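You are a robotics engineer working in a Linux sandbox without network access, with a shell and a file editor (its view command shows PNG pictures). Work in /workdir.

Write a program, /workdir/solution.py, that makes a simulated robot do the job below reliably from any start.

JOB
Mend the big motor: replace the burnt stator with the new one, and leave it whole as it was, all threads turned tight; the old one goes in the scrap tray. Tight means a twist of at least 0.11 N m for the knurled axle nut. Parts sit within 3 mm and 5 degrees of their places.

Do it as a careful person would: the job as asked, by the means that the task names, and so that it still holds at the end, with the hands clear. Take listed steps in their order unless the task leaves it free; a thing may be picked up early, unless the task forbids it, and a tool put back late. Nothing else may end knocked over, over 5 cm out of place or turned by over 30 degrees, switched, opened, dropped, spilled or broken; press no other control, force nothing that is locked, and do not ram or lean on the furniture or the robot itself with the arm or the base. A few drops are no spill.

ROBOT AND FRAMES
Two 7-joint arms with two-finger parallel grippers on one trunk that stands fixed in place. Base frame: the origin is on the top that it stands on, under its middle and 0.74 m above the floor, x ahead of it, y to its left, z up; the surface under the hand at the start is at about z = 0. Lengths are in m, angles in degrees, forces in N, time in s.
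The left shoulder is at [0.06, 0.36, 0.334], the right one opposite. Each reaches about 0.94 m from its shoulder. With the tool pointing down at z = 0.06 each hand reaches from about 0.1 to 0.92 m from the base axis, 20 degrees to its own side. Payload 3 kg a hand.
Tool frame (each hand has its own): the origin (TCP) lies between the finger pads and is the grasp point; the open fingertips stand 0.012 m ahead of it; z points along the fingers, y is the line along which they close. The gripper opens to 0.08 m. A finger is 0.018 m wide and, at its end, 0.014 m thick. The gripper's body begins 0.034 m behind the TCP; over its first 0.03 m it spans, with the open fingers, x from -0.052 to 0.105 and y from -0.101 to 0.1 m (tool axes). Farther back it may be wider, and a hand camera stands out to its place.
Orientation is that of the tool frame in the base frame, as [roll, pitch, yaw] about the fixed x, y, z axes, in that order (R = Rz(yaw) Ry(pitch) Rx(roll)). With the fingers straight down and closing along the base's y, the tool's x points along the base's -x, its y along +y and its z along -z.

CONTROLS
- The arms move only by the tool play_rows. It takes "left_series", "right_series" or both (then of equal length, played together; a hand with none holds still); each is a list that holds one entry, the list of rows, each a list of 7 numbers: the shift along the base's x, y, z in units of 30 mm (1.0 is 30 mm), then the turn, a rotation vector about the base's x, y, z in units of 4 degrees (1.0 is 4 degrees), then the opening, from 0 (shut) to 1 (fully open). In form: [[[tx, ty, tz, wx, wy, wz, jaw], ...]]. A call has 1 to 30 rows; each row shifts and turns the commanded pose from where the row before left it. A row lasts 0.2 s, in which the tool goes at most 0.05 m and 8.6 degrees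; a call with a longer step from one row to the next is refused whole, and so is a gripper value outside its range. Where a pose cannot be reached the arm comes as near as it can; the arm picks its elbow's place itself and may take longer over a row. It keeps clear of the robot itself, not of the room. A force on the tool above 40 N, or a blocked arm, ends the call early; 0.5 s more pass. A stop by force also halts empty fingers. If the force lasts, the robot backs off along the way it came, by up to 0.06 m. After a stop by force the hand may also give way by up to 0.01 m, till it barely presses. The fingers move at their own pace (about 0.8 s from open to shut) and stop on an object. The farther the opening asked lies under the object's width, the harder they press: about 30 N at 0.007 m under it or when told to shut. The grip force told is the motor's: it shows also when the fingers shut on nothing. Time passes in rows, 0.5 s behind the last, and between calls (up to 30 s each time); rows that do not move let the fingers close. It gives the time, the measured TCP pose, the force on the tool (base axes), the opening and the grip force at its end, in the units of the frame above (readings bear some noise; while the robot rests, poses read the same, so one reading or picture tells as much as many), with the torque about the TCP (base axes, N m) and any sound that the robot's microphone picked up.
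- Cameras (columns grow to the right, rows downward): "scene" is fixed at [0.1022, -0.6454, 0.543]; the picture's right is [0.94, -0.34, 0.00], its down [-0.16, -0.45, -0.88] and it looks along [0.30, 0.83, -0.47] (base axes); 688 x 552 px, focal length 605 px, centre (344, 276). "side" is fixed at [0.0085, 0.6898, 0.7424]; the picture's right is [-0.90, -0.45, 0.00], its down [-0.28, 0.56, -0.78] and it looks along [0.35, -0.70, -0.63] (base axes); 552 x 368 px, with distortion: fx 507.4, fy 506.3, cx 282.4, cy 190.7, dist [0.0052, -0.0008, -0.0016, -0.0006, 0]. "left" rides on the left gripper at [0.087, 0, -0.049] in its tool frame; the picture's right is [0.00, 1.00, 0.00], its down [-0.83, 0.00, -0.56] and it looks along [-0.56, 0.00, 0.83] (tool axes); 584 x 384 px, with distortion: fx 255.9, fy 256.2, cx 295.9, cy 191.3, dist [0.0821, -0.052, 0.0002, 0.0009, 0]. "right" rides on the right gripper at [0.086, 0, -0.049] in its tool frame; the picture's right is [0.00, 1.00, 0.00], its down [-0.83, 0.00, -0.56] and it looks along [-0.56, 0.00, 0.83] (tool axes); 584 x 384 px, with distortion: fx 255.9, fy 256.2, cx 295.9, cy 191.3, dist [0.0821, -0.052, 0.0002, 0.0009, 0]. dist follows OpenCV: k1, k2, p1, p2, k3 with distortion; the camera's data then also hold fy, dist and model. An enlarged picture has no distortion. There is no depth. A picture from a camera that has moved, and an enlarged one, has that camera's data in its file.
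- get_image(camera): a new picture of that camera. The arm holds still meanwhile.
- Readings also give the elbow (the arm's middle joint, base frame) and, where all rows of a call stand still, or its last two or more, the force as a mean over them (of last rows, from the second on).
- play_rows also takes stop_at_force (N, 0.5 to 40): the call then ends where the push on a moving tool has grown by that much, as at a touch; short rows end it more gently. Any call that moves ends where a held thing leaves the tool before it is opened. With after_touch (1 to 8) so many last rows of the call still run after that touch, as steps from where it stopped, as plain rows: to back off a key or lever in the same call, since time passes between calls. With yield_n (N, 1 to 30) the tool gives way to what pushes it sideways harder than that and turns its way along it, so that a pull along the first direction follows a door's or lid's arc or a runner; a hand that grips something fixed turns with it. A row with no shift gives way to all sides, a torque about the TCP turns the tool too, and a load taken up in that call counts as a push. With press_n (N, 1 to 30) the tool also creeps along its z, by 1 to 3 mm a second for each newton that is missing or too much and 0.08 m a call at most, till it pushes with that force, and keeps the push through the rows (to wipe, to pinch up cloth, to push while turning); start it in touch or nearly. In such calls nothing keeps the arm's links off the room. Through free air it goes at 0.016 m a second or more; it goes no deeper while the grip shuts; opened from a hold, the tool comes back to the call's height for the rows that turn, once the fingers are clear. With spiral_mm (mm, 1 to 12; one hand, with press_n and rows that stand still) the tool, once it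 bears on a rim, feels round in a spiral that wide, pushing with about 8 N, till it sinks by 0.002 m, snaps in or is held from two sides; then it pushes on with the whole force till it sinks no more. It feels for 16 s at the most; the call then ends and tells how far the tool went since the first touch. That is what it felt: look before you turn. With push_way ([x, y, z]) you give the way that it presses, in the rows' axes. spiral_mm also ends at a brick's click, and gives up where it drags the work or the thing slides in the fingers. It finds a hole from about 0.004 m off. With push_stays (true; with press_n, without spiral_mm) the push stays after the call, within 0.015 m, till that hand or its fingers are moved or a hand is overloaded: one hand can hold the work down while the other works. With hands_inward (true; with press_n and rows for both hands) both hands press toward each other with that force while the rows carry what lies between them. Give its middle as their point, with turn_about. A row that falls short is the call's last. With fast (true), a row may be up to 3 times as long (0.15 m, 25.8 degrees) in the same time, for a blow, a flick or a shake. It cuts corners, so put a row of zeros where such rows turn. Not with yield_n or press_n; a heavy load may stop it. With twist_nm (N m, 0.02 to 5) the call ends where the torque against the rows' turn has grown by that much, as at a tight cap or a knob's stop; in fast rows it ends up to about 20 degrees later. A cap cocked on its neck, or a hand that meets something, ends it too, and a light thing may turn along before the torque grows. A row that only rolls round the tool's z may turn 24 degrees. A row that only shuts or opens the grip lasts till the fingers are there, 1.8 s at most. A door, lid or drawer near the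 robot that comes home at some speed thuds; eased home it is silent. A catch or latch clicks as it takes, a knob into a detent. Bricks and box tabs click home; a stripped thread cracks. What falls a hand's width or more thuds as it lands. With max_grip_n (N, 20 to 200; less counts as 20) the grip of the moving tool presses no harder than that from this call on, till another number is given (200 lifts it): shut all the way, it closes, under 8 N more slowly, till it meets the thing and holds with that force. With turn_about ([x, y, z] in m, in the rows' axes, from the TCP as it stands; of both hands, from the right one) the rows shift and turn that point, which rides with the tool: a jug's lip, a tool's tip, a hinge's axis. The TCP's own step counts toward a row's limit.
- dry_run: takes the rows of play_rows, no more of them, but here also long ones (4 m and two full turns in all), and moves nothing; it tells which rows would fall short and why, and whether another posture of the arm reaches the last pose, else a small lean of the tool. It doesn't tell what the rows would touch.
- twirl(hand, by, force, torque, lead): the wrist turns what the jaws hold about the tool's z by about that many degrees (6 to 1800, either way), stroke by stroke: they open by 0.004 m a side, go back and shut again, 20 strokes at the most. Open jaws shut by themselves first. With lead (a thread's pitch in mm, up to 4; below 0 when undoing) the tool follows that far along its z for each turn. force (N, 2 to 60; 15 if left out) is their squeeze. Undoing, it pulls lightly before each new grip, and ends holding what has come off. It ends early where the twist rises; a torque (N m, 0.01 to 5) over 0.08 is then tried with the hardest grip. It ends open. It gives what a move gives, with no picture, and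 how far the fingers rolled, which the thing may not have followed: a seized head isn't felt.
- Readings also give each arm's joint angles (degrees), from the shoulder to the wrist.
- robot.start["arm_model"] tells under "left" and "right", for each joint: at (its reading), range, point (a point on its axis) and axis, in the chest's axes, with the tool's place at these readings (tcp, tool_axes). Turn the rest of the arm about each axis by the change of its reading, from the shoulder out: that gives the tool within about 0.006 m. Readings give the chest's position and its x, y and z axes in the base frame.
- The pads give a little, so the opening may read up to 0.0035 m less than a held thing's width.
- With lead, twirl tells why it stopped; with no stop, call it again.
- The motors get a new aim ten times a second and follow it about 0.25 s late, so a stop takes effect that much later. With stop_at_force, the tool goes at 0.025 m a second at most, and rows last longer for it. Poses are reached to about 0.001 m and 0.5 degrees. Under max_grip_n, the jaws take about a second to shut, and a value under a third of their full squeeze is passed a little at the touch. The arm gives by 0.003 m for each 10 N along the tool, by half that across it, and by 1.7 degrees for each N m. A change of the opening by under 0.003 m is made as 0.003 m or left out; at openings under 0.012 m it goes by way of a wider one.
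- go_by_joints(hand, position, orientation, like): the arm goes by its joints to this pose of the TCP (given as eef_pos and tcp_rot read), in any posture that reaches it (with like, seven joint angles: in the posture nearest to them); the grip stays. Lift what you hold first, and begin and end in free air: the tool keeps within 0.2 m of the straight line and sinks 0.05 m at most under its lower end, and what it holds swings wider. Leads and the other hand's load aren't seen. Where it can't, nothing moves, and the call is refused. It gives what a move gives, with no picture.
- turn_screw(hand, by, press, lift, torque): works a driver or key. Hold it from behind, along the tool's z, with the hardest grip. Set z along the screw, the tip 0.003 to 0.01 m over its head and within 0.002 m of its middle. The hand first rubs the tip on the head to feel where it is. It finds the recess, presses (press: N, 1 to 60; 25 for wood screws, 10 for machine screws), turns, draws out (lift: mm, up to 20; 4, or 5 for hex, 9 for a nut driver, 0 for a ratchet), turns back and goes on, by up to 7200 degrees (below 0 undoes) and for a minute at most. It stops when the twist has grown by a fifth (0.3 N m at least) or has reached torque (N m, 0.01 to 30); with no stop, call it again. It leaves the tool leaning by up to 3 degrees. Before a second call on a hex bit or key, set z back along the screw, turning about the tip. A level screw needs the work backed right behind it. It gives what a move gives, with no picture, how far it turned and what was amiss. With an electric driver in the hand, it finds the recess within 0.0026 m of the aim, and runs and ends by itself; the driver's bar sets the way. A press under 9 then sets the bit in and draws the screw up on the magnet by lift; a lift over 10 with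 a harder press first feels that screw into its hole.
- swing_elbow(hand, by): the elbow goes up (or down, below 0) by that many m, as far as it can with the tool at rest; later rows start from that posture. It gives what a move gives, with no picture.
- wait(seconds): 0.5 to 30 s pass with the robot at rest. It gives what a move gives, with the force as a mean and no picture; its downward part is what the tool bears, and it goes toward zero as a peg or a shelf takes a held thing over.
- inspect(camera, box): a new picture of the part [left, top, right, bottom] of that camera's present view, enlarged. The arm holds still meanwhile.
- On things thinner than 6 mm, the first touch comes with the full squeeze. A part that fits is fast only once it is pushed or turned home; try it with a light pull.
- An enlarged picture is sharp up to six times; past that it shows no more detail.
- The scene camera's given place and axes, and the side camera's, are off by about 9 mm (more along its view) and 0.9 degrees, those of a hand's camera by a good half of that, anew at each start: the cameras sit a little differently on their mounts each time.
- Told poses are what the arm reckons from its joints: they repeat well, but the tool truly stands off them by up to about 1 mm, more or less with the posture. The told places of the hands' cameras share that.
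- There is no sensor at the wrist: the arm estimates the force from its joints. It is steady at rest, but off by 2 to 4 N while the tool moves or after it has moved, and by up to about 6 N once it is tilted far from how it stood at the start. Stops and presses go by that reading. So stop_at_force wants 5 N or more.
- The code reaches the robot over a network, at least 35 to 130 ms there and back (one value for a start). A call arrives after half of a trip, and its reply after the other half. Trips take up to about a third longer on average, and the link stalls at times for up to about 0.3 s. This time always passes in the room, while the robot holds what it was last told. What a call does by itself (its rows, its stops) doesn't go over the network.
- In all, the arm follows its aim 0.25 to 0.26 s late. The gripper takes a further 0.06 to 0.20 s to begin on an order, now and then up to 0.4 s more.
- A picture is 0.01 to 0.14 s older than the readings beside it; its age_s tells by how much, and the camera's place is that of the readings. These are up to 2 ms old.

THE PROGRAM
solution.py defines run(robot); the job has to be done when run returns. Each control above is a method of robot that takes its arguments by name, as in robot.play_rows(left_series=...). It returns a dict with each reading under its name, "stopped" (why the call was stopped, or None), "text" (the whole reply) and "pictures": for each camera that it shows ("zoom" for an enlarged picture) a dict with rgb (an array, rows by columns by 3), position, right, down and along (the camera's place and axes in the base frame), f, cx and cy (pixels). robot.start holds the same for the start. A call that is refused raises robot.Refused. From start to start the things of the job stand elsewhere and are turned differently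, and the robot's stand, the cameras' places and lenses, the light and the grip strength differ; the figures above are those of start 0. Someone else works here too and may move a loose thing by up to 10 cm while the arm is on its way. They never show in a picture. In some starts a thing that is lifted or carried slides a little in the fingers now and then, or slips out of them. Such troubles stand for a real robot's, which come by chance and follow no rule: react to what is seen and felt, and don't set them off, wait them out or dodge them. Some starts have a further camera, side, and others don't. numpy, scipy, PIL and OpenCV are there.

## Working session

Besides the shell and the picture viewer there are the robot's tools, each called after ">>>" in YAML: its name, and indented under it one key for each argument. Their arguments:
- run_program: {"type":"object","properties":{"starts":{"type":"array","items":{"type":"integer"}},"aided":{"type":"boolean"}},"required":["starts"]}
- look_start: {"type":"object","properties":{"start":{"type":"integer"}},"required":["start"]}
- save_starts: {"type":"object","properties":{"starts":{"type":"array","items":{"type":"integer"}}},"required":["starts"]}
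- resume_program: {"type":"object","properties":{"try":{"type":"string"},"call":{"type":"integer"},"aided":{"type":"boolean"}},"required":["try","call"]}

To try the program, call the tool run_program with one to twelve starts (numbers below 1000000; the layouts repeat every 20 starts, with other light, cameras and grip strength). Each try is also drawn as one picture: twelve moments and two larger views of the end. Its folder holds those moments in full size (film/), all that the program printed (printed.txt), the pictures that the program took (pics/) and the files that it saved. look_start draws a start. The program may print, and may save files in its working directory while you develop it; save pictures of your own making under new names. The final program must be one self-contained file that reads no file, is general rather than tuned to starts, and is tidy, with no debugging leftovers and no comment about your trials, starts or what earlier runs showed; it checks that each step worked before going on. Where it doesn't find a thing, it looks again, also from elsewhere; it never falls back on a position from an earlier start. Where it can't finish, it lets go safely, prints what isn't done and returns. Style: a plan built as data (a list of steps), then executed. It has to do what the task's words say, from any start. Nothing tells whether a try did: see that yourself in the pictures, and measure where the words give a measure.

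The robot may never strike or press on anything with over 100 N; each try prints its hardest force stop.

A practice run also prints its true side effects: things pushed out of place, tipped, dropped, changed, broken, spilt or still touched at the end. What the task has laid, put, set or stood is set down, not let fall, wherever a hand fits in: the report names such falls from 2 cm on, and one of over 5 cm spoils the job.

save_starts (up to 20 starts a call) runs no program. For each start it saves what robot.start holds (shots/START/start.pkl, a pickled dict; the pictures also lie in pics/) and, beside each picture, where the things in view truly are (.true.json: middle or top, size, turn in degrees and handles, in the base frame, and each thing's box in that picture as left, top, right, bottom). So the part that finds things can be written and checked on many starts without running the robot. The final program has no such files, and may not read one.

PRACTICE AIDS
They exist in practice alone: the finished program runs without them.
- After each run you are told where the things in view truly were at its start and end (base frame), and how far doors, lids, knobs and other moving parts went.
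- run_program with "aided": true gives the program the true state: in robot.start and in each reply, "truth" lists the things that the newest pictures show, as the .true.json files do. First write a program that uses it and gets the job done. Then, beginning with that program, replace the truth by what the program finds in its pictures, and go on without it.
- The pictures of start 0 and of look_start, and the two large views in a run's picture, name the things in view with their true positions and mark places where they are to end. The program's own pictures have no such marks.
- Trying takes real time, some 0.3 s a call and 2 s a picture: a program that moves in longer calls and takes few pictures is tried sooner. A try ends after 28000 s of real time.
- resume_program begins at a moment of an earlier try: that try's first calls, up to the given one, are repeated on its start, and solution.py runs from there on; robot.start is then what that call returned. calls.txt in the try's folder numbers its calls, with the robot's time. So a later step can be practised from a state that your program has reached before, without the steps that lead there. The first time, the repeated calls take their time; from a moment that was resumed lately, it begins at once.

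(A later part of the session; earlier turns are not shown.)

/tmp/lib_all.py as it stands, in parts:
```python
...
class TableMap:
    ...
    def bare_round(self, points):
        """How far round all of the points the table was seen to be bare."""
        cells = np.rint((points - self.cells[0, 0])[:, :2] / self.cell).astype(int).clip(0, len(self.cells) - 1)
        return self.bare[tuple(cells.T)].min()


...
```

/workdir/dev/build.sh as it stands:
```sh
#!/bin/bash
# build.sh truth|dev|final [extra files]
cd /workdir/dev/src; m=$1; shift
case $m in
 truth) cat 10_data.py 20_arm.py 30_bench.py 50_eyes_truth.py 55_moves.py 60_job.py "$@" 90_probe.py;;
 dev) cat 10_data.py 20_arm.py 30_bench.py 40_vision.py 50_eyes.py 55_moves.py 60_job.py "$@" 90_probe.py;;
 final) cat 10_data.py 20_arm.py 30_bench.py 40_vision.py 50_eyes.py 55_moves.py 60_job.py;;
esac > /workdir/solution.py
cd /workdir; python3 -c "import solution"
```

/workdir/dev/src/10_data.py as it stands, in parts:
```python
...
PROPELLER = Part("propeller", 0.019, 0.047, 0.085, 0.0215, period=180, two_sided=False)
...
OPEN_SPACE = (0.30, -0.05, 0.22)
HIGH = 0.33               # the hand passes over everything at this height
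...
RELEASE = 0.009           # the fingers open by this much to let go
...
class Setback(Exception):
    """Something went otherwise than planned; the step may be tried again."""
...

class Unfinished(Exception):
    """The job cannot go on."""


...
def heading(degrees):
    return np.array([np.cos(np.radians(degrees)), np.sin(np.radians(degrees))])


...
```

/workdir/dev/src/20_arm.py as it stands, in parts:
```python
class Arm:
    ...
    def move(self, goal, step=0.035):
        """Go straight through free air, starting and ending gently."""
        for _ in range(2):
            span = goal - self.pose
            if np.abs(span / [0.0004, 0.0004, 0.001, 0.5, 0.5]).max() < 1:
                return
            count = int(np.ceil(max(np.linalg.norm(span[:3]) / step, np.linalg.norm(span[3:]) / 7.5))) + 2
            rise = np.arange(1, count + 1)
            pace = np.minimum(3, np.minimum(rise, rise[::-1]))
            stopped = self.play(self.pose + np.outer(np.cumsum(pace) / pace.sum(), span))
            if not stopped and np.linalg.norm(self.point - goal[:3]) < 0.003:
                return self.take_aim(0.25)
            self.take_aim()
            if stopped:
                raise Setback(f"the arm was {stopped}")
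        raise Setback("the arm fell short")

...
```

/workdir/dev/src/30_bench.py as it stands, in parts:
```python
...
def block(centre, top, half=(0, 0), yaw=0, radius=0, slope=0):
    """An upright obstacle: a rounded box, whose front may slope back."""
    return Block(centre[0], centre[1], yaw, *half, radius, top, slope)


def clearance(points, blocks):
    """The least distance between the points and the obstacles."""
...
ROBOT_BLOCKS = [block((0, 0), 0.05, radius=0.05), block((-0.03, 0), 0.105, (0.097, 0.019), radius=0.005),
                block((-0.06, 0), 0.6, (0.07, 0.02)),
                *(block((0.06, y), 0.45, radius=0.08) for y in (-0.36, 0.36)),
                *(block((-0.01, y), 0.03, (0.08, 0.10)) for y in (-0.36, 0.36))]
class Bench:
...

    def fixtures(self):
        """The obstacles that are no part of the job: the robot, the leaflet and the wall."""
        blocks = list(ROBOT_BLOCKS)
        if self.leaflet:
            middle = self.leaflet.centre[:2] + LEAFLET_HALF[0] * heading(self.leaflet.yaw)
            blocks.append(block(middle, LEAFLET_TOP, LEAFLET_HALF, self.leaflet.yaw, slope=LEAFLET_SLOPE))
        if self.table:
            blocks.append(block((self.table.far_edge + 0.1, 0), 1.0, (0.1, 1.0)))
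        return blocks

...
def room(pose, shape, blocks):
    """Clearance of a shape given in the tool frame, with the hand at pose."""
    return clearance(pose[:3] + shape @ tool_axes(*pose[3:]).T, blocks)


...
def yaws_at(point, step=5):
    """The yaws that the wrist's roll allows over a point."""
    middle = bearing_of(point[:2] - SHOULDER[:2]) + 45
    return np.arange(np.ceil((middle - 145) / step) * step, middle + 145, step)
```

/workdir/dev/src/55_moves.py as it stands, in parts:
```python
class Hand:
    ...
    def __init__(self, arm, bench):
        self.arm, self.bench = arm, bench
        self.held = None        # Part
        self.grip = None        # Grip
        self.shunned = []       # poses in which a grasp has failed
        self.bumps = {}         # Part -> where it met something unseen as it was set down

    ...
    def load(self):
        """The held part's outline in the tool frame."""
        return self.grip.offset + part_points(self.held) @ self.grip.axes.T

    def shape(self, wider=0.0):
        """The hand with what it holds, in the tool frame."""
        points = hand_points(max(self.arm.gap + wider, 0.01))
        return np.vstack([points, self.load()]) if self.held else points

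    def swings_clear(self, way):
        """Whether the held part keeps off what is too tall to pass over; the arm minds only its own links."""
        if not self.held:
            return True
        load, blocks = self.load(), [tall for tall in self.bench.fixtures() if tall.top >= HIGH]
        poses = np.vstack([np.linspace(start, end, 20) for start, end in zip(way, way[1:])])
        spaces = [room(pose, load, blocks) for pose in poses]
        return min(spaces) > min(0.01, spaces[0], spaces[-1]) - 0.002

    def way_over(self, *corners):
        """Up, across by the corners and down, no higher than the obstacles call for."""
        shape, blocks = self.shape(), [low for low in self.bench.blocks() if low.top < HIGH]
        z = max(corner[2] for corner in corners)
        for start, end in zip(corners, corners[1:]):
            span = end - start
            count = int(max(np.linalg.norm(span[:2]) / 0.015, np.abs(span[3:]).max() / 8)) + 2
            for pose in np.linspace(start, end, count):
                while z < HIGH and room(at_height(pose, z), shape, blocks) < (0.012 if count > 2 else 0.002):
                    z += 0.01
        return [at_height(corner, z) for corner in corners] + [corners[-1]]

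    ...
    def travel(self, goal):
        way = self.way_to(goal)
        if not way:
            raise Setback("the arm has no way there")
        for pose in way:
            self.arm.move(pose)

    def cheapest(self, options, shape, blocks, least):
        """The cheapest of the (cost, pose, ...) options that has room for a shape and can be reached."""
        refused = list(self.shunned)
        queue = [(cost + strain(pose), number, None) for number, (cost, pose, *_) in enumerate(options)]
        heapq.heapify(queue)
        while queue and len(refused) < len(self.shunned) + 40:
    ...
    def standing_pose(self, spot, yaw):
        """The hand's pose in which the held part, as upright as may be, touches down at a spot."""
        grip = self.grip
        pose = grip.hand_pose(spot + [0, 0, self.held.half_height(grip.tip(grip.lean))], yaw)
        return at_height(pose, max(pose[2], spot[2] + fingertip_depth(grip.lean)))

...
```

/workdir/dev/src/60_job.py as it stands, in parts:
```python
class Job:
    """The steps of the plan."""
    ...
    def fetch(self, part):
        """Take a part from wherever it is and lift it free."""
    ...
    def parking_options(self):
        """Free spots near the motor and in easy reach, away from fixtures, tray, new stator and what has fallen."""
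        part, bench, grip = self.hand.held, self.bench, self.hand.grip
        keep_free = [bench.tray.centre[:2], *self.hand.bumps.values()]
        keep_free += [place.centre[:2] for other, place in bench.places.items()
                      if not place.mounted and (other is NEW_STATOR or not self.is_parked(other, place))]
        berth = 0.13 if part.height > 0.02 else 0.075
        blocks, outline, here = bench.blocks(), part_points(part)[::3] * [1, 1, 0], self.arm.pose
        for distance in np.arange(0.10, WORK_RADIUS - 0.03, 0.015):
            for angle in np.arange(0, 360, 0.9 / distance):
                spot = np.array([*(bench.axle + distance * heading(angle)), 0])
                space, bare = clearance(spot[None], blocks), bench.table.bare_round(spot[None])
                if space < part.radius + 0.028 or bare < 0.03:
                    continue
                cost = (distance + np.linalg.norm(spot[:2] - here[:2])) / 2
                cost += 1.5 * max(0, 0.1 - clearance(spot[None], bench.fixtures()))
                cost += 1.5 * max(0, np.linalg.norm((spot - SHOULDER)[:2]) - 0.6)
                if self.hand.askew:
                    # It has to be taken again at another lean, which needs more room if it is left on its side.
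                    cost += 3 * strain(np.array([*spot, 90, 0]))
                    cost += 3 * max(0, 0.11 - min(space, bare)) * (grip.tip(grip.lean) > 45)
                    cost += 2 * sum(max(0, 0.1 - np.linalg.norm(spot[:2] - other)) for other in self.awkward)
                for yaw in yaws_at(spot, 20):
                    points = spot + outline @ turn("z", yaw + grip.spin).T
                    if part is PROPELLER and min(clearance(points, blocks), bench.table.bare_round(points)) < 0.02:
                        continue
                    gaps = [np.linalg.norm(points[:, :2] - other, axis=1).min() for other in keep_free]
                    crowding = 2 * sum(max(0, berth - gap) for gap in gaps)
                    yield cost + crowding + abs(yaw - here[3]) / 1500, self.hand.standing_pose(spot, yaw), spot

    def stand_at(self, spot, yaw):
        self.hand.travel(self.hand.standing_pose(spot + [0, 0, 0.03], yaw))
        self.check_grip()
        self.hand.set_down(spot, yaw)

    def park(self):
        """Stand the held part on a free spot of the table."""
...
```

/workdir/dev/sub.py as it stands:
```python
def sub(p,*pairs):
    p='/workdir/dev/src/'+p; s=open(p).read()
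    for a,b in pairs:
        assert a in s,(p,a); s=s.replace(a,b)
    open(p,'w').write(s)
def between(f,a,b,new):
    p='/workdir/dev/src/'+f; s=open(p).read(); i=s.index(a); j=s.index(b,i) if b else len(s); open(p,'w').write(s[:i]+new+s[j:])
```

>>> run_program:
  starts: [26,34,22,28,37,25,39,32]

```text
start 26: the program ran to its end; ended at 1025 s after 546 calls; force stops 0; side effects: none; picture: runs/055_start26/film.png
truly, at the start (base frame, m): new stator middle [0.098, -0.04, 0.007], turned -47.0 degrees; motor bell middle [0.191, 0.178, 0.07], turned -90.0 degrees; large black propeller middle [0.191, 0.178, 0.108], turned -90.0 degrees; lift scrap top [0.225, -0.014, 0.004], turned -84.0 degrees; motor leaflet middle [0.432, 0.133, 0.133], turned -81.0 degrees
truly, at the end (base frame, m): new stator middle [0.191, 0.177, 0.056], turned -30.0 degrees; motor bell middle [0.191, 0.177, 0.07], turned -88.0 degrees; large black propeller middle [0.191, 0.177, 0.108], turned -90.0 degrees; burnt stator middle [0.226, -0.014, 0.011], turned -119.0 degrees; lift scrap top [0.225, -0.014, 0.004], turned -84.0 degrees; scrap tray middle [0.225, -0.014, 0.014], turned -84.0 degrees; motor leaflet middle [0.432, 0.133, 0.133], turned -81.0 degrees
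13 MOVED new stator [ 0.461 -0.222  0.   ] 0.483 by 0.076
13 BACK new stator calls 39
17 MOVED red spacer [ 0.539 -0.207  0.   ] 0.518 by 0.099
17 BACK red spacer calls 60
calls 546, pictures 93, real 480 s, cpu 49 s

start 34: the program ran to its end; ended at 1336 s after 533 calls; force stops 0; side effects: none; picture: runs/055_start34/film.png
truly, at the start (base frame, m): new stator middle [0.186, 0.064, 0.007], turned -61.0 degrees; motor bell middle [0.191, 0.228, 0.07], turned -90.0 degrees; large black propeller middle [0.191, 0.227, 0.108], turned -90.0 degrees; lift scrap top [0.237, -0.051, 0.004], turned -107.0 degrees; motor leaflet middle [0.412, 0.321, 0.133], turned -76.0 degrees
truly, at the end (base frame, m): new stator middle [0.191, 0.228, 0.056], turned -120.0 degrees; motor bell middle [0.192, 0.227, 0.07], turned -91.0 degrees; large black propeller middle [0.192, 0.227, 0.108], turned 90.0 degrees; burnt stator middle [0.238, -0.05, 0.011], turned -128.0 degrees; lift scrap top [0.237, -0.051, 0.004], turned -107.0 degrees; scrap tray middle [0.237, -0.051, 0.014], turned -107.0 degrees; motor leaflet middle [0.412, 0.321, 0.133], turned -76.0 degrees; main board middle [0.226, -0.343, 0.019], turned -2.0 degrees
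15 MOVED bearing [ 0.384 -0.205  0.   ] 0.474 by 0.055
15 BACK bearing calls 41
19 MOVED propeller [ 0.451 -0.188  0.   ] 0.49 by 0.076
19 BACK propeller calls 59
calls 533, pictures 94, real 568 s, cpu 57 s

start 22: the program ran to its end; ended at 645 s after 406 calls; force stops 15, the hardest at 52 N; side effects: none; picture: runs/055_start22/film.png
truly, at the start (base frame, m): new stator middle [0.273, 0.089, 0.007], turned -86.0 degrees; motor bell middle [0.291, 0.228, 0.07], turned -90.0 degrees; large black propeller middle [0.291, 0.228, 0.108], turned -90.0 degrees; lift scrap top [0.368, 0.02, 0.004], turned -90.0 degrees; motor leaflet middle [0.491, 0.321, 0.133], turned -99.0 degrees; scrap tray middle [0.368, 0.02, 0.014], turned -90.0 degrees
truly, at the end (base frame, m): new stator middle [0.713, 0.031, 0.007], turned -82.0 degrees; brass collar middle [0.252, -0.034, 0.004], turned -80.0 degrees; ball bearing middle [0.203, 0.095, 0.004], turned -40.0 degrees; motor bell middle [0.525, 0.0, 0.02], turned -80.0 degrees; red spacer middle [0.208, 0.04, 0.007], turned -80.0 degrees; knurled axle nut middle [0.276, 0.009, 0.006], turned -174.0 degrees; large black propeller middle [0.15, 0.125, 0.024], turned -100.0 degrees; burnt stator middle [0.368, 0.021, 0.011], turned -130.0 degrees; lift scrap top [0.368, 0.02, 0.004], turned -90.0 degrees; scrap tray middle [0.368, 0.02, 0.014], turned -90.0 degrees; motor leaflet middle [0.508, 0.342, 0.133], turned -94.0 degrees
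13 MOVED new stator [ 0.659 -0.048  0.   ] 0.459 by 0.091
13 new stator: the arm was stopped in row 17 (right hand): the force on the tool passed its limit at 40 N (the re
13 new stator: the arm was stopped in row 4 (right hand): the force on the tool passed its limit at 40 N (the rea
13 new stator: the arm was stopped in row 5 (right hand): the force on the tool passed its limit at 40 N (the rea
13 new stator: it slipped out of the fingers
13 new stator: the arm was stopped in row 8 (right hand): the force on the tool passed its limit at 40 N (the rea
13 new stator: the arm was stopped in row 3 (right hand): the force on the tool passed its limit at 40 N (the rea
13 stopped: Unfinished('the new stator could not be brought to its place')
calls 406, pictures 55, real 294 s, cpu 46 s

start 28: the program ran to its end; ended at 956 s after 489 calls; force stops 0; side effects: none; picture: runs/055_start28/film.png
truly, at the start (base frame, m): new stator middle [0.214, 0.053, 0.007], turned 58.0 degrees; motor bell middle [0.241, 0.228, 0.07], turned -90.0 degrees; large black propeller middle [0.241, 0.228, 0.108], turned -90.0 degrees; lift scrap top [0.188, -0.075, 0.004], turned -75.0 degrees; motor leaflet middle [0.506, 0.091, 0.133], turned -107.0 degrees
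truly, at the end (base frame, m): new stator middle [0.241, 0.227, 0.056], turned -60.0 degrees; motor bell middle [0.241, 0.228, 0.07], turned -29.0 degrees; large black propeller middle [0.241, 0.228, 0.108], turned -90.0 degrees; burnt stator middle [0.187, -0.075, 0.011], turned -85.0 degrees; lift scrap top [0.188, -0.075, 0.004], turned -75.0 degrees; scrap tray middle [0.188, -0.075, 0.014], turned -75.0 degrees; motor leaflet middle [0.506, 0.091, 0.133], turned -107.0 degrees; main board middle [0.276, -0.342, 0.019], turned -2.0 degrees
17 MOVED red spacer [ 0.399 -0.227  0.   ] 0.48 by 0.087
17 BACK red spacer calls 40
calls 489, pictures 84, real 426 s, cpu 35 s

start 37: the program ran to its end; ended at 1059 s after 594 calls; force stops 0; side effects: none; picture: runs/055_start37/film.png
truly, at the start (base frame, m): new stator middle [0.124, 0.126, 0.007], turned -16.0 degrees; motor bell middle [0.291, 0.278, 0.07], turned -90.0 degrees; large black propeller middle [0.291, 0.278, 0.108], turned -90.0 degrees; lift scrap top [0.234, 0.033, 0.004], turned 158.0 degrees; motor leaflet middle [0.595, 0.194, 0.133], turned -90.0 degrees
truly, at the end (base frame, m): new stator middle [0.291, 0.278, 0.056], turned -150.0 degrees; motor bell middle [0.291, 0.277, 0.07], turned -90.0 degrees; large black propeller middle [0.291, 0.277, 0.108], turned 90.0 degrees; burnt stator middle [0.236, 0.034, 0.011], turned 0.0 degrees; lift scrap top [0.234, 0.033, 0.004], turned 158.0 degrees; scrap tray middle [0.234, 0.033, 0.014], turned 158.0 degrees; motor leaflet middle [0.595, 0.194, 0.133], turned -90.0 degrees
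13 MOVED new stator [ 0.46  -0.148  0.   ] 0.458 by 0.06
13 BACK new stator calls 39
14 MOVED brass collar [ 0.434 -0.204  0.   ] 0.503 by 0.087
14 brass collar: it slipped out of the fingers
14 BACK brass collar calls 70
19 MOVED propeller [ 0.47  -0.166  0.   ] 0.478 by 0.065
19 BACK propeller calls 60
calls 594, pictures 101, real 471 s, cpu 53 s

start 25: the program ran to its end; ended at 1073 s after 560 calls; force stops 0; side effects: none; picture: runs/055_start25/film.png
truly, at the start (base frame, m): new stator middle [0.27, 0.046, 0.007], turned -171.0 degrees; motor bell middle [0.291, 0.178, 0.07], turned -90.0 degrees; large black propeller middle [0.291, 0.177, 0.108], turned -90.0 degrees; lift scrap top [0.254, -0.089, 0.004], turned -124.0 degrees; motor leaflet middle [0.494, 0.169, 0.133], turned -95.0 degrees; scrap tray middle [0.254, -0.089, 0.014], turned -124.0 degrees
truly, at the end (base frame, m): new stator middle [0.291, 0.177, 0.056], turned 150.0 degrees; motor bell middle [0.291, 0.178, 0.07], turned -89.0 degrees; large black propeller middle [0.291, 0.178, 0.108], turned 90.0 degrees; burnt stator middle [0.255, -0.089, 0.011], turned -54.0 degrees; lift scrap top [0.254, -0.089, 0.004], turned -124.0 degrees; scrap tray middle [0.254, -0.089, 0.014], turned -124.0 degrees; motor leaflet middle [0.494, 0.169, 0.133], turned -95.0 degrees
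15 MOVED bearing [ 0.577 -0.156  0.   ] 0.441 by 0.077
15 BACK bearing calls 43
17 MOVED red spacer [ 0.55 -0.21  0.  ] 0.468 by 0.078
17 BACK red spacer calls 38
19 MOVED propeller [ 0.532 -0.187  0.   ] 0.438 by 0.058
19 BACK propeller calls 61
calls 560, pictures 97, real 504 s, cpu 55 s

start 39: the program ran to its end; ended at 1061 s after 594 calls; force stops 0; side effects: none; picture: runs/055_start39/film.png
truly, at the start (base frame, m): new stator middle [0.331, 0.057, 0.007], turned -137.0 degrees; motor bell middle [0.291, 0.228, 0.07], turned -90.0 degrees; large black propeller middle [0.291, 0.228, 0.108], turned -90.0 degrees; lift scrap top [0.168, -0.025, 0.004], turned -75.0 degrees; motor leaflet middle [0.548, 0.256, 0.133], turned -85.0 degrees
truly, at the end (base frame, m): new stator middle [0.291, 0.228, 0.056], turned -90.0 degrees; motor bell middle [0.291, 0.228, 0.07], turned -88.0 degrees; large black propeller middle [0.291, 0.228, 0.108], turned 90.0 degrees; burnt stator middle [0.169, -0.024, 0.011], turned -68.0 degrees; lift scrap top [0.168, -0.025, 0.004], turned -75.0 degrees; scrap tray middle [0.168, -0.025, 0.014], turned -75.0 degrees; motor leaflet middle [0.548, 0.256, 0.133], turned -85.0 degrees
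7 knurled nut: it slipped out of the fingers
13 MOVED new stator [ 0.547 -0.156  0.   ] 0.462 by 0.058
13 BACK new stator calls 39
15 MOVED bearing [ 0.426 -0.253  0.   ] 0.5 by 0.098
15 BACK bearing calls 37
19 MOVED propeller [ 0.594 -0.144  0.   ] 0.48 by 0.076
19 BACK propeller calls 61
calls 594, pictures 108, real 508 s, cpu 67 s

start 32: the program ran to its end; ended at 1078 s after 562 calls; force stops 0; side effects: none; picture: runs/055_start32/film.png
truly, at the start (base frame, m): new stator middle [0.33, 0.057, 0.007], turned 31.0 degrees; motor bell middle [0.241, 0.178, 0.07], turned -90.0 degrees; large black propeller middle [0.241, 0.178, 0.108], turned -90.0 degrees; lift scrap top [0.268, -0.074, 0.004], turned -132.0 degrees; motor leaflet middle [0.536, 0.159, 0.133], turned -85.0 degrees
truly, at the end (base frame, m): new stator middle [0.241, 0.177, 0.056], turned 30.0 degrees; motor bell middle [0.241, 0.178, 0.07], turned -90.0 degrees; large black propeller middle [0.241, 0.178, 0.108], turned 90.0 degrees; burnt stator middle [0.27, -0.074, 0.011], turned -87.0 degrees; lift scrap top [0.268, -0.074, 0.004], turned -132.0 degrees; scrap tray middle [0.268, -0.074, 0.014], turned -132.0 degrees; motor leaflet middle [0.536, 0.159, 0.133], turned -85.0 degrees; main board middle [0.276, -0.392, 0.019], turned -2.0 degrees
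7 knurled nut: it slipped out of the fingers
13 MOVED new stator [ 0.526 -0.255  0.   ] 0.517 by 0.098
13 BACK new stator calls 37
18 MOVED knurled nut [ 0.369 -0.25   0.   ] 0.445 by 0.092
18 BACK knurled nut calls 55
19 MOVED propeller [ 0.527 -0.195  0.   ] 0.468 by 0.062
19 BACK propeller calls 61
calls 562, pictures 104, real 481 s, cpu 64 s
```

View /workdir/runs/055_start22/film.png

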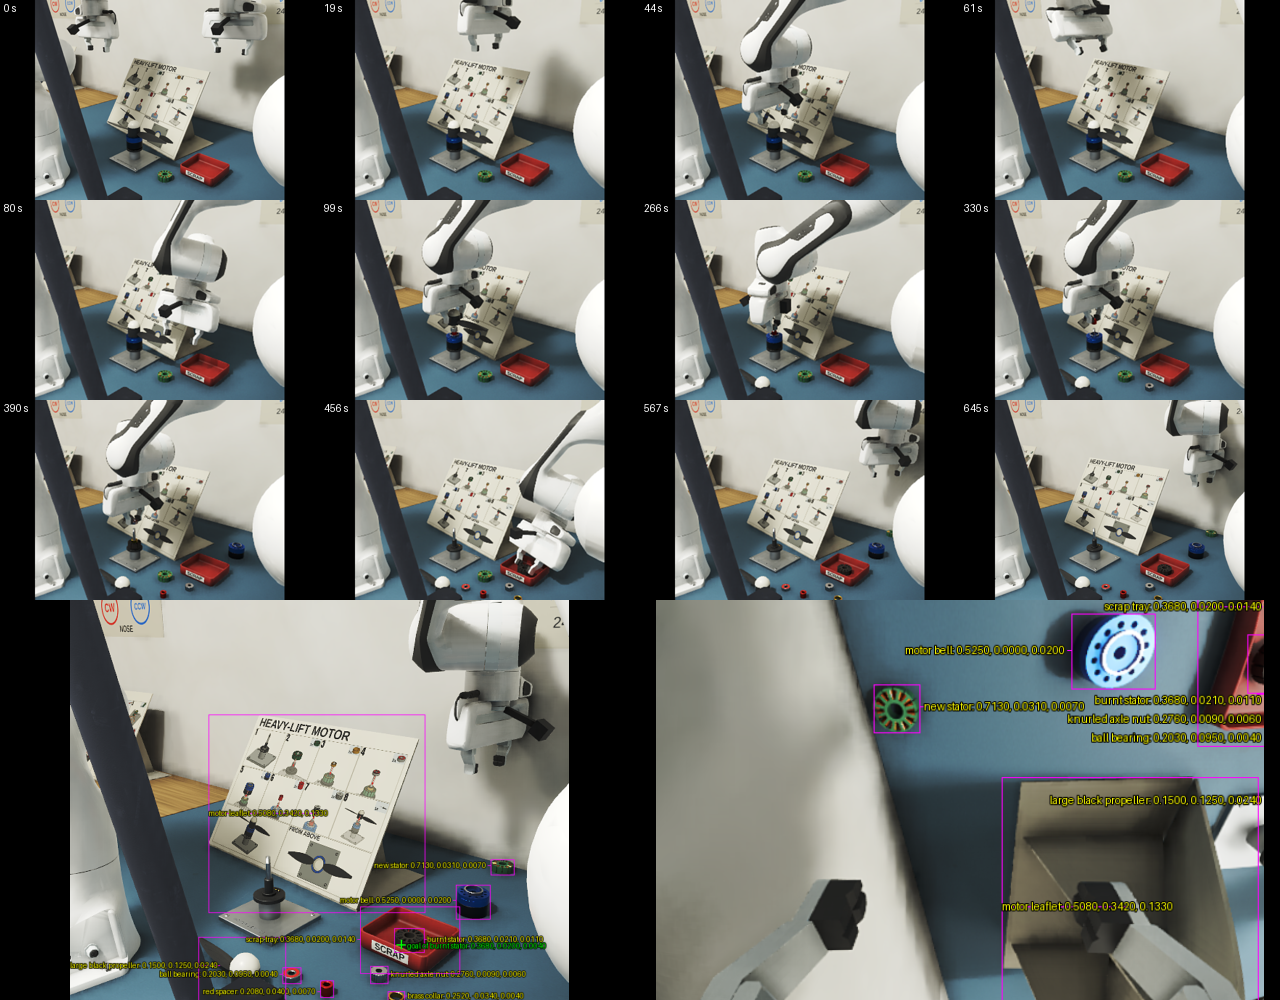

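```bash
cd /workdir/runs; grep -n "survey" 055_start22/log.txt | cut -c1-600; grep -v dry_run 055_start22/trace.txt | grep -v inspect | sed -n '/ 2[5-9][0-9] t=/p;/ 3[0-2][0-9] t=/p' | cut -c1-235 | head -48
```

```text
3:  .survey 1 Place(centre=array([0.39, 0.33, 0.  ]), yaw=-8.0, tip=0.0, mounted=False, score=1.0) Place(centre=array([0.366, 0.018, 0.   ]), yaw=-90.0, tip=0.0, mounted=False, score=1.0) [0.286 0.226 0.   ] 0.7360000000000009
6:  .survey 1 Place(centre=array([0.394, 0.334, 0.   ]), yaw=-8.0, tip=0.0, mounted=False, score=1.0) Place(centre=array([0.37 , 0.018, 0.   ]), yaw=85.0, tip=0.0, mounted=False, score=1.0) [0.29  0.226 0.   ] 0.7440000000000009
 250 t= 485.1 play_rows play<move<travel<stand_at                    p=[0.6592, -0.0485, 0.0511] r=[-179.8, -36.0, -0.1] F=[0.7, -0.7, -0.8] Mz=0.22 gap=0.0401 g=42.7 q=[0, 46, 29, 105, -102, 29, -71]  
 252 t= 488.0 play_rows play<feel<set_down<stand_at                  p=[0.659, -0.0487, 0.021] r=[-179.8, -36.0, -0.1] F=[1.1, -1.1, 2.7] Mz=0.23 gap=0.0401 g=43.0 q=[1, 50, 27, 103, -106, 29, -68]  
 253 t= 489.3 play_rows stand<set_gap<let_go<set_down                p=[0.6592, -0.0488, 0.0199] r=[-179.8, -36.0, -0.1] F=[1.1, -0.3, 0.4] Mz=0.23 gap=0.0491 g=0.2 q=[1, 50, 27, 102, -106, 29, -68]  
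 254 t= 490.9 play_rows play<move<let_go<set_down                    p=[0.6587, -0.0481, 0.0646] r=[-179.8, -36.0, -0.1] F=[-0.3, -0.8, 0.3] Mz=0.05 gap=0.0491 g=0.1 q=[-1, 45, 30, 106, -101, 29, -73]  
 256 t= 492.9 play_rows play<move<travel<_shift                      p=[0.659, -0.049, 0.2193] r=[-179.8, -36.0, -0.1] F=[0.9, -0.6, -0.1] Mz=0.11 gap=0.0491 g=0.0 q=[-9, 27, 40, 113, -76, 30, -94]  
 257 t= 496.4 play_rows play<move<travel<_shift                      p=[0.3002, -0.05, 0.22] r=[-179.8, 0.1, -90.0] F=[0.2, -0.3, -0.7] Mz=0.05 gap=0.0491 g=0.0 q=[4, -24, 49, 154, 26, 45, -57]  
 260 t= 499.6 play_rows play<move<travel<hover_over                  p=[0.5761, -0.0112, 0.2201] r=[-180.0, 10.1, -29.8] F=[0.3, -1.5, 1.0] Mz=-0.1 gap=0.0491 g=0.1 q=[-4, 28, 41, 104, -10, 58, -110]  
 261 t= 501.5 play_rows play<move<travel<hover_over                  p=[0.5758, -0.0116, 0.0696] r=[180.0, 10.1, -30.0] F=[-1.0, -1.2, 1.8] Mz=-0.18 gap=0.0491 g=0.1 q=[1, 42, 33, 105, -19, 43, -107]  
 265 t= 504.9 play_rows play<move<travel<aim_camera                  p=[0.5757, -0.0116, 0.3466] r=[-179.9, 10.1, -30.0] F=[-0.4, -0.5, 0.9] Mz=0.0 gap=0.0491 g=0.0 q=[-7, 20, 44, 95, -5, 73, -112]  
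 266 t= 507.7 play_rows play<move<travel<aim_camera                  p=[0.5755, 0.0565, 0.3465] r=[179.9, -18.2, -90.1] F=[0.6, -0.5, 0.6] Mz=-0.07 gap=0.0491 g=0.1 q=[21, 32, 30, 72, -27, 93, -37]  
 271 t= 512.8 play_rows play<move<travel<aim_camera                  p=[0.6005, -0.0145, 0.3465] r=[179.8, -17.9, -29.9] F=[1.9, -1.0, 1.5] Mz=0.14 gap=0.0491 g=0.0 q=[2, 14, 37, 102, -29, 62, -98]  
 272 t= 515.2 play_rows play<move<travel<aim_camera                  p=[0.601, -0.0149, 0.1075] r=[179.7, -18.0, -30.0] F=[0.6, -0.9, 1.7] Mz=0.0 gap=0.0491 g=0.0 q=[9, 35, 27, 108, -51, 42, -78]  
 276 t= 517.1 play_rows play<move<travel<hover_over                  p=[0.6586, -0.0477, 0.1076] r=[180.0, -35.9, -19.7] F=[0.8, -1.2, 0.0] Mz=0.28 gap=0.0491 g=0.2 q=[15, 36, 16, 107, -76, 35, -69]  
 277 t= 518.4 play_rows play<move<travel<hover_over                  p=[0.6596, -0.0482, 0.0697] r=[180.0, -36.0, -19.7] F=[0.5, -1.1, 0.9] Mz=0.23 gap=0.0491 g=0.2 q=[16, 40, 14, 105, -80, 34, -65]  
 281 t= 521.9 play_rows play<move<travel<aim_camera                  p=[0.6591, -0.0485, 0.3466] r=[179.9, -35.9, -19.7] F=[1.1, -0.4, 0.1] Mz=0.26 gap=0.0491 g=0.1 q=[8, 13, 25, 107, -48, 47, -98]  
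 282 t= 524.0 play_rows play<move<travel<aim_camera                  p=[0.6262, 0.0106, 0.3463] r=[179.9, -18.1, -60.2] F=[0.3, -0.8, 1.0] Mz=0.02 gap=0.0491 g=0.0 q=[17, 26, 26, 82, -29, 79, -70]  
 287 t= 529.9 play_rows play<move<travel<aim_camera                  p=[0.6342, -0.0196, 0.3471] r=[-180.0, -33.9, 30.1] F=[0.1, -0.9, 0.1] Mz=0.12 gap=0.0491 g=0.0 q=[-9, 10, 40, 119, -16, 19, -167]  
 288 t= 532.5 play_rows play<move<travel<aim_camera                  p=[0.6341, -0.0195, 0.0849] r=[180.0, -33.9, 29.9] F=[-0.4, -0.3, 1.1] Mz=0.14 gap=0.0491 g=0.0 q=[33, 39, -12, 112, -62, -11, -119]  
 292 t= 537.6 play_rows play<move<travel<hover_over                  p=[0.6559, 0.0184, 0.0829] r=[-178.6, -9.5, -67.2] F=[-0.2, -0.8, 0.9] Mz=0.17 gap=0.0491 g=0.1 q=[35, 46, -2, 87, -11, 47, -71] stopped in row 17 (right hand): the f
 293 t= 539.0 play_rows stand<set_gap<back_off<bring                 p=[0.6547, 0.0181, 0.0829] r=[-178.8, -8.9, -67.8] F=[-0.2, -0.6, 0.8] Mz=0.22 gap=0.0581 g=0.1 q=[35, 45, -1, 87, -10, 47, -70]  
 294 t= 541.1 play_rows play<feel<back_off<bring                     p=[0.6544, 0.0186, 0.105] r=[-179.8, -9.1, -67.4] F=[-4.6, -1.6, 2.4] Mz=0.14 gap=0.0581 g=0.1 q=[35, 44, -1, 86, -10, 51, -71] stopped in row 8 (right hand): the for
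 298 t= 543.7 play_rows play<move<travel<hover_over                  p=[0.6516, 0.0303, 0.1059] r=[-178.2, -7.4, -75.6] F=[0.0, -0.5, 1.0] Mz=-0.02 gap=0.0581 g=0.0 q=[36, 44, -1, 86, -8, 50, -64] stopped in row 4 (right hand): the for
 299 t= 545.1 play_rows stand<set_gap<back_off<bring                 p=[0.651, 0.0307, 0.1048] r=[-179.0, -7.1, -76.1] F=[0.3, -0.7, 1.4] Mz=-0.03 gap=0.0671 g=0.0 q=[35, 44, -1, 85, -7, 51, -64]  
 300 t= 547.2 play_rows play<feel<back_off<bring                     p=[0.6497, 0.0307, 0.1261] r=[179.0, -7.1, -75.6] F=[-3.6, -0.6, 1.8] Mz=0.14 gap=0.0671 g=0.1 q=[35, 43, 0, 84, -7, 56, -65] stopped in row 8 (right hand): the force
 304 t= 549.8 play_rows play<move<travel<hover_over                  p=[0.6508, 0.04, 0.1262] r=[-178.5, -4.7, -85.7] F=[-0.8, -0.5, 1.6] Mz=-0.06 gap=0.0671 g=0.1 q=[36, 43, -1, 85, -4, 53, -56] stopped in row 5 (right hand): the forc
 305 t= 551.1 play_rows stand<set_gap<back_off<bring                 p=[0.6502, 0.039, 0.1256] r=[-178.8, -4.7, -85.7] F=[-0.2, -0.3, 1.6] Mz=-0.04 gap=0.0761 g=0.1 q=[36, 43, -1, 84, -4, 53, -56]  
 306 t= 552.6 play_rows play<feel<back_off<bring                     p=[0.6491, 0.0389, 0.1356] r=[179.7, -4.5, -85.7] F=[-0.6, -0.4, 1.4] Mz=-0.09 gap=0.0761 g=0.0 q=[35, 42, 0, 83, -3, 55, -57] stopped in row 5 (right hand): the forc
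 310 t= 555.3 play_rows play<move<travel<hover_over                  p=[0.6498, 0.0501, 0.1352] r=[-178.4, -0.9, -98.5] F=[-0.6, -0.4, 0.0] Mz=0.19 gap=0.0761 g=0.0 q=[36, 42, -1, 85, 0, 51, -45] stopped in row 5 (right hand): the forc
 311 t= 556.5 play_rows stand<set_gap<back_off<bring                 p=[0.6495, 0.0501, 0.1349] r=[-178.7, -0.7, -98.7] F=[-1.5, -1.1, 0.3] Mz=0.13 gap=0.08 g=0.0 q=[36, 42, -1, 85, 0, 51, -45]  
 312 t= 557.9 play_rows play<feel<back_off<bring                     p=[0.6485, 0.0498, 0.1442] r=[180.0, -0.7, -98.9] F=[-3.2, -1.9, 0.8] Mz=-0.08 gap=0.08 g=0.0 q=[35, 42, 0, 84, 0, 54, -46] stopped in row 5 (right hand): the force o
 316 t= 560.8 play_rows play<move<travel<hover_over                  p=[0.6482, 0.0503, 0.2425] r=[179.5, -0.9, -98.7] F=[-5.3, -1.1, -1.0] Mz=-0.1 gap=0.08 g=0.0 q=[35, 35, 0, 80, 0, 65, -46]  
 317 t= 562.1 play_rows play<move<travel<hover_over                  p=[0.6517, 0.0542, 0.2449] r=[-179.1, 2.2, -109.1] F=[-0.7, -1.3, 0.3] Mz=0.19 gap=0.08 g=0.1 q=[35, 34, -1, 82, 1, 60, -36] stopped in row 5 (right hand): the force 
 318 t= 563.2 play_rows play<feel<back_off<bring                     p=[0.6515, 0.0547, 0.2452] r=[-179.6, 2.3, -109.5] F=[-0.4, -1.6, 0.6] Mz=0.09 gap=0.08 g=0.0 q=[35, 34, -1, 82, 1, 61, -36] stopped in row 1 (right hand): the force 
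 322 t= 565.9 play_rows play<move<travel<hover_over                  p=[0.6618, 0.0504, 0.2459] r=[-179.5, 6.0, -124.7] F=[0.1, 0.1, 0.2] Mz=-0.05 gap=0.08 g=0.1 q=[36, 33, -3, 84, 4, 56, -23] stopped in row 5 (right hand): the force o
 323 t= 566.6 play_rows play<feel<back_off<bring                     p=[0.6618, 0.0503, 0.2458] r=[-180.0, 6.0, -124.7] F=[0.3, 0.0, 0.3] Mz=-0.05 gap=0.08 g=0.1 q=[36, 33, -3, 84, 4, 56, -24]  
 327 t= 570.5 play_rows play<move<travel<hover_over                  p=[0.7072, 0.0285, 0.2451] r=[179.7, 20.0, -179.9] F=[0.3, -0.3, 0.8] Mz=-0.03 gap=0.08 g=0.0 q=[48, 34, -19, 89, 0, 40, 33]  
 328 t= 572.7 play_rows play<move<travel<hover_over                  p=[0.708, 0.0286, 0.0699] r=[179.8, 20.0, -179.9] F=[0.1, -0.6, 0.6] Mz=0.12 gap=0.08 g=0.1 q=[45, 51, -16, 88, 2, 24, 35]  
```

```bash
cd /workdir/dev; python3 - <<'E'
from sub import sub, between
sub('10_data.py',
('''class Unfinished(Exception):''','''class Bump(Setback):
    """The arm was stopped on its way through what should have been free air."""


class Unfinished(Exception):'''))
sub('20_arm.py',('''raise Setback(f"the arm was {stopped}")''','''raise Bump(f"the arm was {stopped}")'''))
sub('30_bench.py',
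('''    def fixtures(self):
        """The obstacles that are no part of the job: the robot, the leaflet and the wall."""
        blocks = list(ROBOT_BLOCKS)
''','''    def walls(self):
        return [block((self.table.far_edge + 0.1, 0), 1.0, (0.1, 1.0))] if self.table else []

    def fixtures(self):
        """The obstacles that are no part of the job: the robot, the wall and the leaflet."""
        blocks = ROBOT_BLOCKS + self.walls()
'''),
('''        if self.table:
            blocks.append(block((self.table.far_edge + 0.1, 0), 1.0, (0.1, 1.0)))
''',''))
between('55_moves.py','    def swings_clear','    def way_over','''    def swings_clear(self, way):
        """Whether the hand keeps off the wall, and its load off all that is too tall to pass over."""
        risks = [(self.shape(), [wall]) for wall in self.bench.walls()]
        if self.held:
            risks.append((self.load(), [tall for tall in self.bench.fixtures() if tall.top >= HIGH]))
        poses = np.vstack([np.linspace(start, end, 20) for start, end in zip(way, way[1:])])
        spaces = ([room(pose, shape, blocks) for pose in poses] for shape, blocks in risks)
        return all(min(space) > min(0.01, space[0], space[-1]) - 0.002 for space in spaces)

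''')
sub('55_moves.py',
('''        for pose in way:
            self.arm.move(pose)

''','''        try:
            for pose in way:
                self.arm.move(pose)
        except Bump:
            self.shunned.append(goal)
            raise

'''),
('''# poses in which a grasp has failed''','''# poses in which a grasp has failed, or on the way to which the arm was stopped'''),
('''        self.bumps = {}         # Part''','''        self.taken = {}         # Part'''),
('self.bumps','self.taken'))
sub('60_job.py',('self.hand.bumps','self.hand.taken'))
sub('55_moves.py',('''# Part -> where it met something unseen as it was set down''','''# Part -> a spot that proved to be taken as it was set down there'''))
E
sed -i 's/hand\.bumps/hand.taken/g' src/x_*.py
cat > src/x_wall.py <<'E'

SAID = 12
_rng = None; _moved = []
def _shift(self, part):
    """Stand a parked part near the wall, and leave the bench believing it is up to 10 cm nearer."""
    h, b = self.hand, self.bench
    self.fetch(part)
    for _ in range(2000):
        spot = np.array([b.table.far_edge - _rng.uniform(0.03, 0.11), _rng.uniform(-0.25, 0.1), 0])
        told = spot - [*(_rng.uniform(0.06, 0.1) * heading(_rng.uniform(-40, 40))), 0]
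        if np.linalg.norm(told[:2] - b.axle) > 0.48 or b.table.bare_round(spot[None]) < 0.02: continue
        if clearance(spot[None], b.blocks()) < part.radius + 0.01 or clearance(told[None], b.blocks()) < 0.06: continue
        choice = h.cheapest([(0, h.standing_pose(spot, yaw)) for yaw in yaws_at(spot, 15)], h.shape(RELEASE), b.blocks(), 0.004)
        if choice:
            self.stand_at(spot, choice[0][3]); place = b.places[part]
            b.places[part] = replace(place, centre=told + [0, 0, place.centre[2]])
            h.travel(np.array([*OPEN_SPACE, 90, 0])); _moved.append(part)
            print("MOVED", part.name, spot.round(3), "wall", round(b.table.far_edge, 3)); return
    self.park()
_put = Job.put_on
def _p(self, part):
    global _rng
    if _rng is None: _rng = np.random.default_rng(int(1e7 * abs(self.eyes.correction[0])))
    if part not in _moved and part is not PROPELLER and len(_moved) < 2 and _rng.random() < 0.5 and part in self.bench.places and not self.hand.held and not self.bench.places[part].mounted:
        _shift(self, part)
    n = self.arm.robot.n
    _put(self, part)
    if part in _moved: print("BACK", part.name, "calls", self.arm.robot.n - n)
Job.put_on = _p
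E
./build.sh dev x_wall.py
```

```text
(no output)
```

>>> run_program:
  starts: [22,21,36,38,27,35,29,46]

```text
start 22: the program ran to its end; ended at 1004 s after 519 calls; force stops 0; side effects: none; picture: runs/056_start22/film.png
truly, at the start (base frame, m): new stator middle [0.273, 0.089, 0.007], turned -86.0 degrees; motor bell middle [0.291, 0.228, 0.07], turned -90.0 degrees; large black propeller middle [0.291, 0.228, 0.108], turned -90.0 degrees; lift scrap top [0.368, 0.02, 0.004], turned -90.0 degrees; motor leaflet middle [0.491, 0.321, 0.133], turned -99.0 degrees; scrap tray middle [0.368, 0.02, 0.014], turned -90.0 degrees
truly, at the end (base frame, m): new stator middle [0.291, 0.227, 0.056], turned 60.0 degrees; motor bell middle [0.291, 0.227, 0.07], turned -90.0 degrees; large black propeller middle [0.291, 0.227, 0.108], turned -90.0 degrees; burnt stator middle [0.369, 0.021, 0.011], turned -130.0 degrees; lift scrap top [0.368, 0.02, 0.004], turned -90.0 degrees; scrap tray middle [0.368, 0.02, 0.014], turned -90.0 degrees; motor leaflet middle [0.491, 0.321, 0.133], turned -99.0 degrees
14 MOVED brass collar [ 0.662 -0.08   0.   ] wall 0.748
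14 BACK brass collar calls 41
17 MOVED red spacer [0.655 0.045 0.   ] wall 0.748
17 BACK red spacer calls 40
calls 519, pictures 86, real 368 s, cpu 37 s

start 21: the program ran to its end; ended at 930 s after 491 calls; force stops 0; side effects: none; picture: runs/056_start21/film.png
truly, at the start (base frame, m): new stator middle [0.31, -0.095, 0.007], turned 17.0 degrees; motor bell middle [0.291, 0.078, 0.07], turned -90.0 degrees; large black propeller middle [0.291, 0.077, 0.108], turned -90.0 degrees; lift scrap top [0.173, -0.12, 0.004], turned -106.0 degrees; motor leaflet middle [0.59, -0.021, 0.133], turned -95.0 degrees
truly, at the end (base frame, m): new stator middle [0.291, 0.077, 0.056], turned 30.0 degrees; motor bell middle [0.291, 0.077, 0.07], turned -90.0 degrees; large black propeller middle [0.291, 0.077, 0.108], turned -90.0 degrees; burnt stator middle [0.173, -0.12, 0.011], turned -107.0 degrees; lift scrap top [0.173, -0.12, 0.004], turned -106.0 degrees; scrap tray middle [0.173, -0.12, 0.014], turned -106.0 degrees; motor leaflet middle [0.59, -0.021, 0.133], turned -95.0 degrees
calls 491, pictures 82, real 351 s, cpu 41 s

start 36: the program ran to its end; ended at 1026 s after 551 calls; force stops 0; side effects: none; picture: runs/056_start36/film.png
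truly, at the start (base frame, m): new stator middle [0.295, -0.088, 0.007], turned 84.0 degrees; motor bell middle [0.291, 0.078, 0.07], turned -90.0 degrees; large black propeller middle [0.291, 0.077, 0.108], turned -90.0 degrees; lift scrap top [0.158, -0.134, 0.004], turned -127.0 degrees; motor leaflet middle [0.499, 0.112, 0.133], turned -70.0 degrees
truly, at the end (base frame, m): new stator middle [0.291, 0.077, 0.056], turned 151.0 degrees; motor bell middle [0.291, 0.077, 0.07], turned -89.0 degrees; large black propeller middle [0.291, 0.077, 0.108], turned -90.0 degrees; burnt stator middle [0.159, -0.135, 0.011], turned -89.0 degrees; lift scrap top [0.158, -0.134, 0.004], turned -127.0 degrees; scrap tray middle [0.158, -0.134, 0.014], turned -127.0 degrees; motor leaflet middle [0.499, 0.112, 0.133], turned -70.0 degrees
14 MOVED brass collar [ 0.663 -0.215  0.   ] wall 0.744
14 BACK brass collar calls 40
17 MOVED red spacer [ 0.651 -0.231  0.   ] wall 0.744
17 red spacer: it slipped out of the fingers
17 BACK red spacer calls 86
calls 551, pictures 96, real 375 s, cpu 37 s

start 38: the program ran to its end; ended at 1179 s after 630 calls; force stops 0; side effects: none; picture: runs/056_start38/film.png
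truly, at the start (base frame, m): new stator middle [0.252, -0.138, 0.007], turned 165.0 degrees; motor bell middle [0.291, 0.128, 0.07], turned -90.0 degrees; large black propeller middle [0.291, 0.127, 0.108], turned -90.0 degrees; lift scrap top [0.355, -0.025, 0.004], turned -27.0 degrees; motor leaflet middle [0.583, -0.012, 0.133], turned -91.0 degrees
truly, at the end (base frame, m): new stator middle [0.291, 0.127, 0.056], turned 150.0 degrees; motor bell middle [0.29, 0.128, 0.07], turned -92.0 degrees; large black propeller middle [0.29, 0.128, 0.108], turned -90.0 degrees; burnt stator middle [0.356, -0.024, 0.011], turned -77.0 degrees; lift scrap top [0.355, -0.025, 0.004], turned -27.0 degrees; scrap tray middle [0.355, -0.025, 0.014], turned -27.0 degrees; motor leaflet middle [0.583, -0.012, 0.133], turned -91.0 degrees
12 burnt stator: the fingers shut to 0.0136 m
calls 630, pictures 132, real 551 s, cpu 164 s

start 27: the program ran to its end; ended at 991 s after 536 calls; force stops 0; side effects: none; picture: runs/056_start27/film.png
truly, at the start (base frame, m): new stator middle [0.246, 0.199, 0.007], turned -68.0 degrees; motor bell middle [0.291, 0.078, 0.07], turned -90.0 degrees; large black propeller middle [0.291, 0.077, 0.108], turned -90.0 degrees; lift scrap top [0.291, -0.17, 0.004], turned 78.0 degrees; motor leaflet middle [0.561, 0.057, 0.133], turned -110.0 degrees
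truly, at the end (base frame, m): new stator middle [0.291, 0.077, 0.056], turned 59.0 degrees; motor bell middle [0.291, 0.077, 0.07], turned -92.0 degrees; large black propeller middle [0.291, 0.077, 0.108], turned -90.0 degrees; burnt stator middle [0.291, -0.169, 0.011], turned 172.0 degrees; lift scrap top [0.291, -0.17, 0.004], turned 78.0 degrees; scrap tray middle [0.291, -0.17, 0.014], turned 78.0 degrees; motor leaflet middle [0.554, 0.065, 0.133], turned -111.0 degrees; main board middle [0.326, -0.493, 0.019], turned -2.0 degrees
18 MOVED knurled nut [ 0.667 -0.238  0.   ] wall 0.748
18 knurled nut: the arm was stopped in row 10 (right hand): the arm was blocked (forearm on something outside); t
18 knurled nut: the arm was stopped in row 5 (right hand): the arm was blocked; the commanded pose is now the mea
18 knurled nut: the arm was stopped in row 7 (right hand): the arm was blocked (forearm on something outside); th
18 BACK knurled nut calls 98
calls 536, pictures 92, real 386 s, cpu 47 s

start 35: the program ran to its end; ended at 964 s after 508 calls; force stops 0; side effects: none; picture: runs/056_start35/film.png
truly, at the start (base frame, m): new stator middle [0.124, -0.051, 0.007], turned 111.0 degrees; motor bell middle [0.291, 0.128, 0.07], turned -90.0 degrees; large black propeller middle [0.291, 0.127, 0.108], turned -90.0 degrees; lift scrap top [0.268, -0.135, 0.004], turned -125.0 degrees; motor leaflet middle [0.547, 0.033, 0.133], turned -74.0 degrees; scrap tray middle [0.268, -0.135, 0.014], turned -125.0 degrees
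truly, at the end (base frame, m): new stator middle [0.291, 0.128, 0.056], turned 180.0 degrees; motor bell middle [0.29, 0.127, 0.07], turned -149.0 degrees; large black propeller middle [0.29, 0.127, 0.108], turned -90.0 degrees; burnt stator middle [0.268, -0.134, 0.011], turned -122.0 degrees; lift scrap top [0.268, -0.135, 0.004], turned -125.0 degrees; scrap tray middle [0.268, -0.135, 0.014], turned -125.0 degrees; motor leaflet middle [0.547, 0.033, 0.133], turned -74.0 degrees; main board middle [0.326, -0.443, 0.019], turned -2.0 degrees
14 MOVED brass collar [ 0.639 -0.248  0.   ] wall 0.744
14 BACK brass collar calls 41
calls 508, pictures 87, real 360 s, cpu 40 s

start 29: the program ran to its end; ended at 977 s after 535 calls; force stops 0; side effects: none; picture: runs/056_start29/film.png
truly, at the start (base frame, m): new stator middle [0.133, 0.058, 0.007], turned 41.0 degrees; motor bell middle [0.241, 0.128, 0.07], turned -90.0 degrees; large black propeller middle [0.241, 0.127, 0.108], turned -90.0 degrees; lift scrap top [0.294, -0.111, 0.004], turned 75.0 degrees; motor leaflet middle [0.543, 0.171, 0.133], turned -85.0 degrees; scrap tray middle [0.294, -0.111, 0.014], turned 75.0 degrees
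truly, at the end (base frame, m): new stator middle [0.241, 0.127, 0.056], turned 120.0 degrees; motor bell middle [0.242, 0.127, 0.07], turned -92.0 degrees; large black propeller middle [0.242, 0.127, 0.108], turned -90.0 degrees; burnt stator middle [0.296, -0.11, 0.011], turned -175.0 degrees; lift scrap top [0.294, -0.111, 0.004], turned 75.0 degrees; scrap tray middle [0.294, -0.111, 0.014], turned 75.0 degrees; motor leaflet middle [0.543, 0.171, 0.133], turned -85.0 degrees
13 MOVED new stator [ 0.602 -0.192  0.   ] wall 0.696
13 BACK new stator calls 63
14 MOVED brass collar [ 0.592 -0.18   0.   ] wall 0.696
14 BACK brass collar calls 40
calls 535, pictures 91, real 374 s, cpu 41 s

start 46: the program ran to its end; ended at 996 s after 514 calls; force stops 0; side effects: none; picture: runs/056_start46/film.png
truly, at the start (base frame, m): new stator middle [0.098, -0.04, 0.007], turned -47.0 degrees; motor bell middle [0.191, 0.178, 0.07], turned -90.0 degrees; large black propeller middle [0.191, 0.178, 0.108], turned -90.0 degrees; lift scrap top [0.225, -0.014, 0.004], turned -84.0 degrees; motor leaflet middle [0.432, 0.133, 0.133], turned -81.0 degrees
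truly, at the end (base frame, m): new stator middle [0.191, 0.178, 0.056], turned -30.0 degrees; motor bell middle [0.191, 0.177, 0.07], turned -120.0 degrees; large black propeller middle [0.191, 0.177, 0.108], turned -90.0 degrees; burnt stator middle [0.226, -0.016, 0.011], turned -119.0 degrees; lift scrap top [0.225, -0.014, 0.004], turned -84.0 degrees; scrap tray middle [0.225, -0.014, 0.014], turned -84.0 degrees; motor leaflet middle [0.451, 0.138, 0.133], turned -77.0 degrees
13 MOVED new stator [ 0.541 -0.214  0.   ] wall 0.644
13 BACK new stator calls 43
16 MOVED bell [ 0.566 -0.173  0.   ] wall 0.644
16 BACK bell calls 40
calls 514, pictures 86, real 377 s, cpu 42 s
```

```bash
cd /workdir/dev; rm -rf keep4; cp -r src keep4; ./build.sh dev
```

```text
(no output)
```

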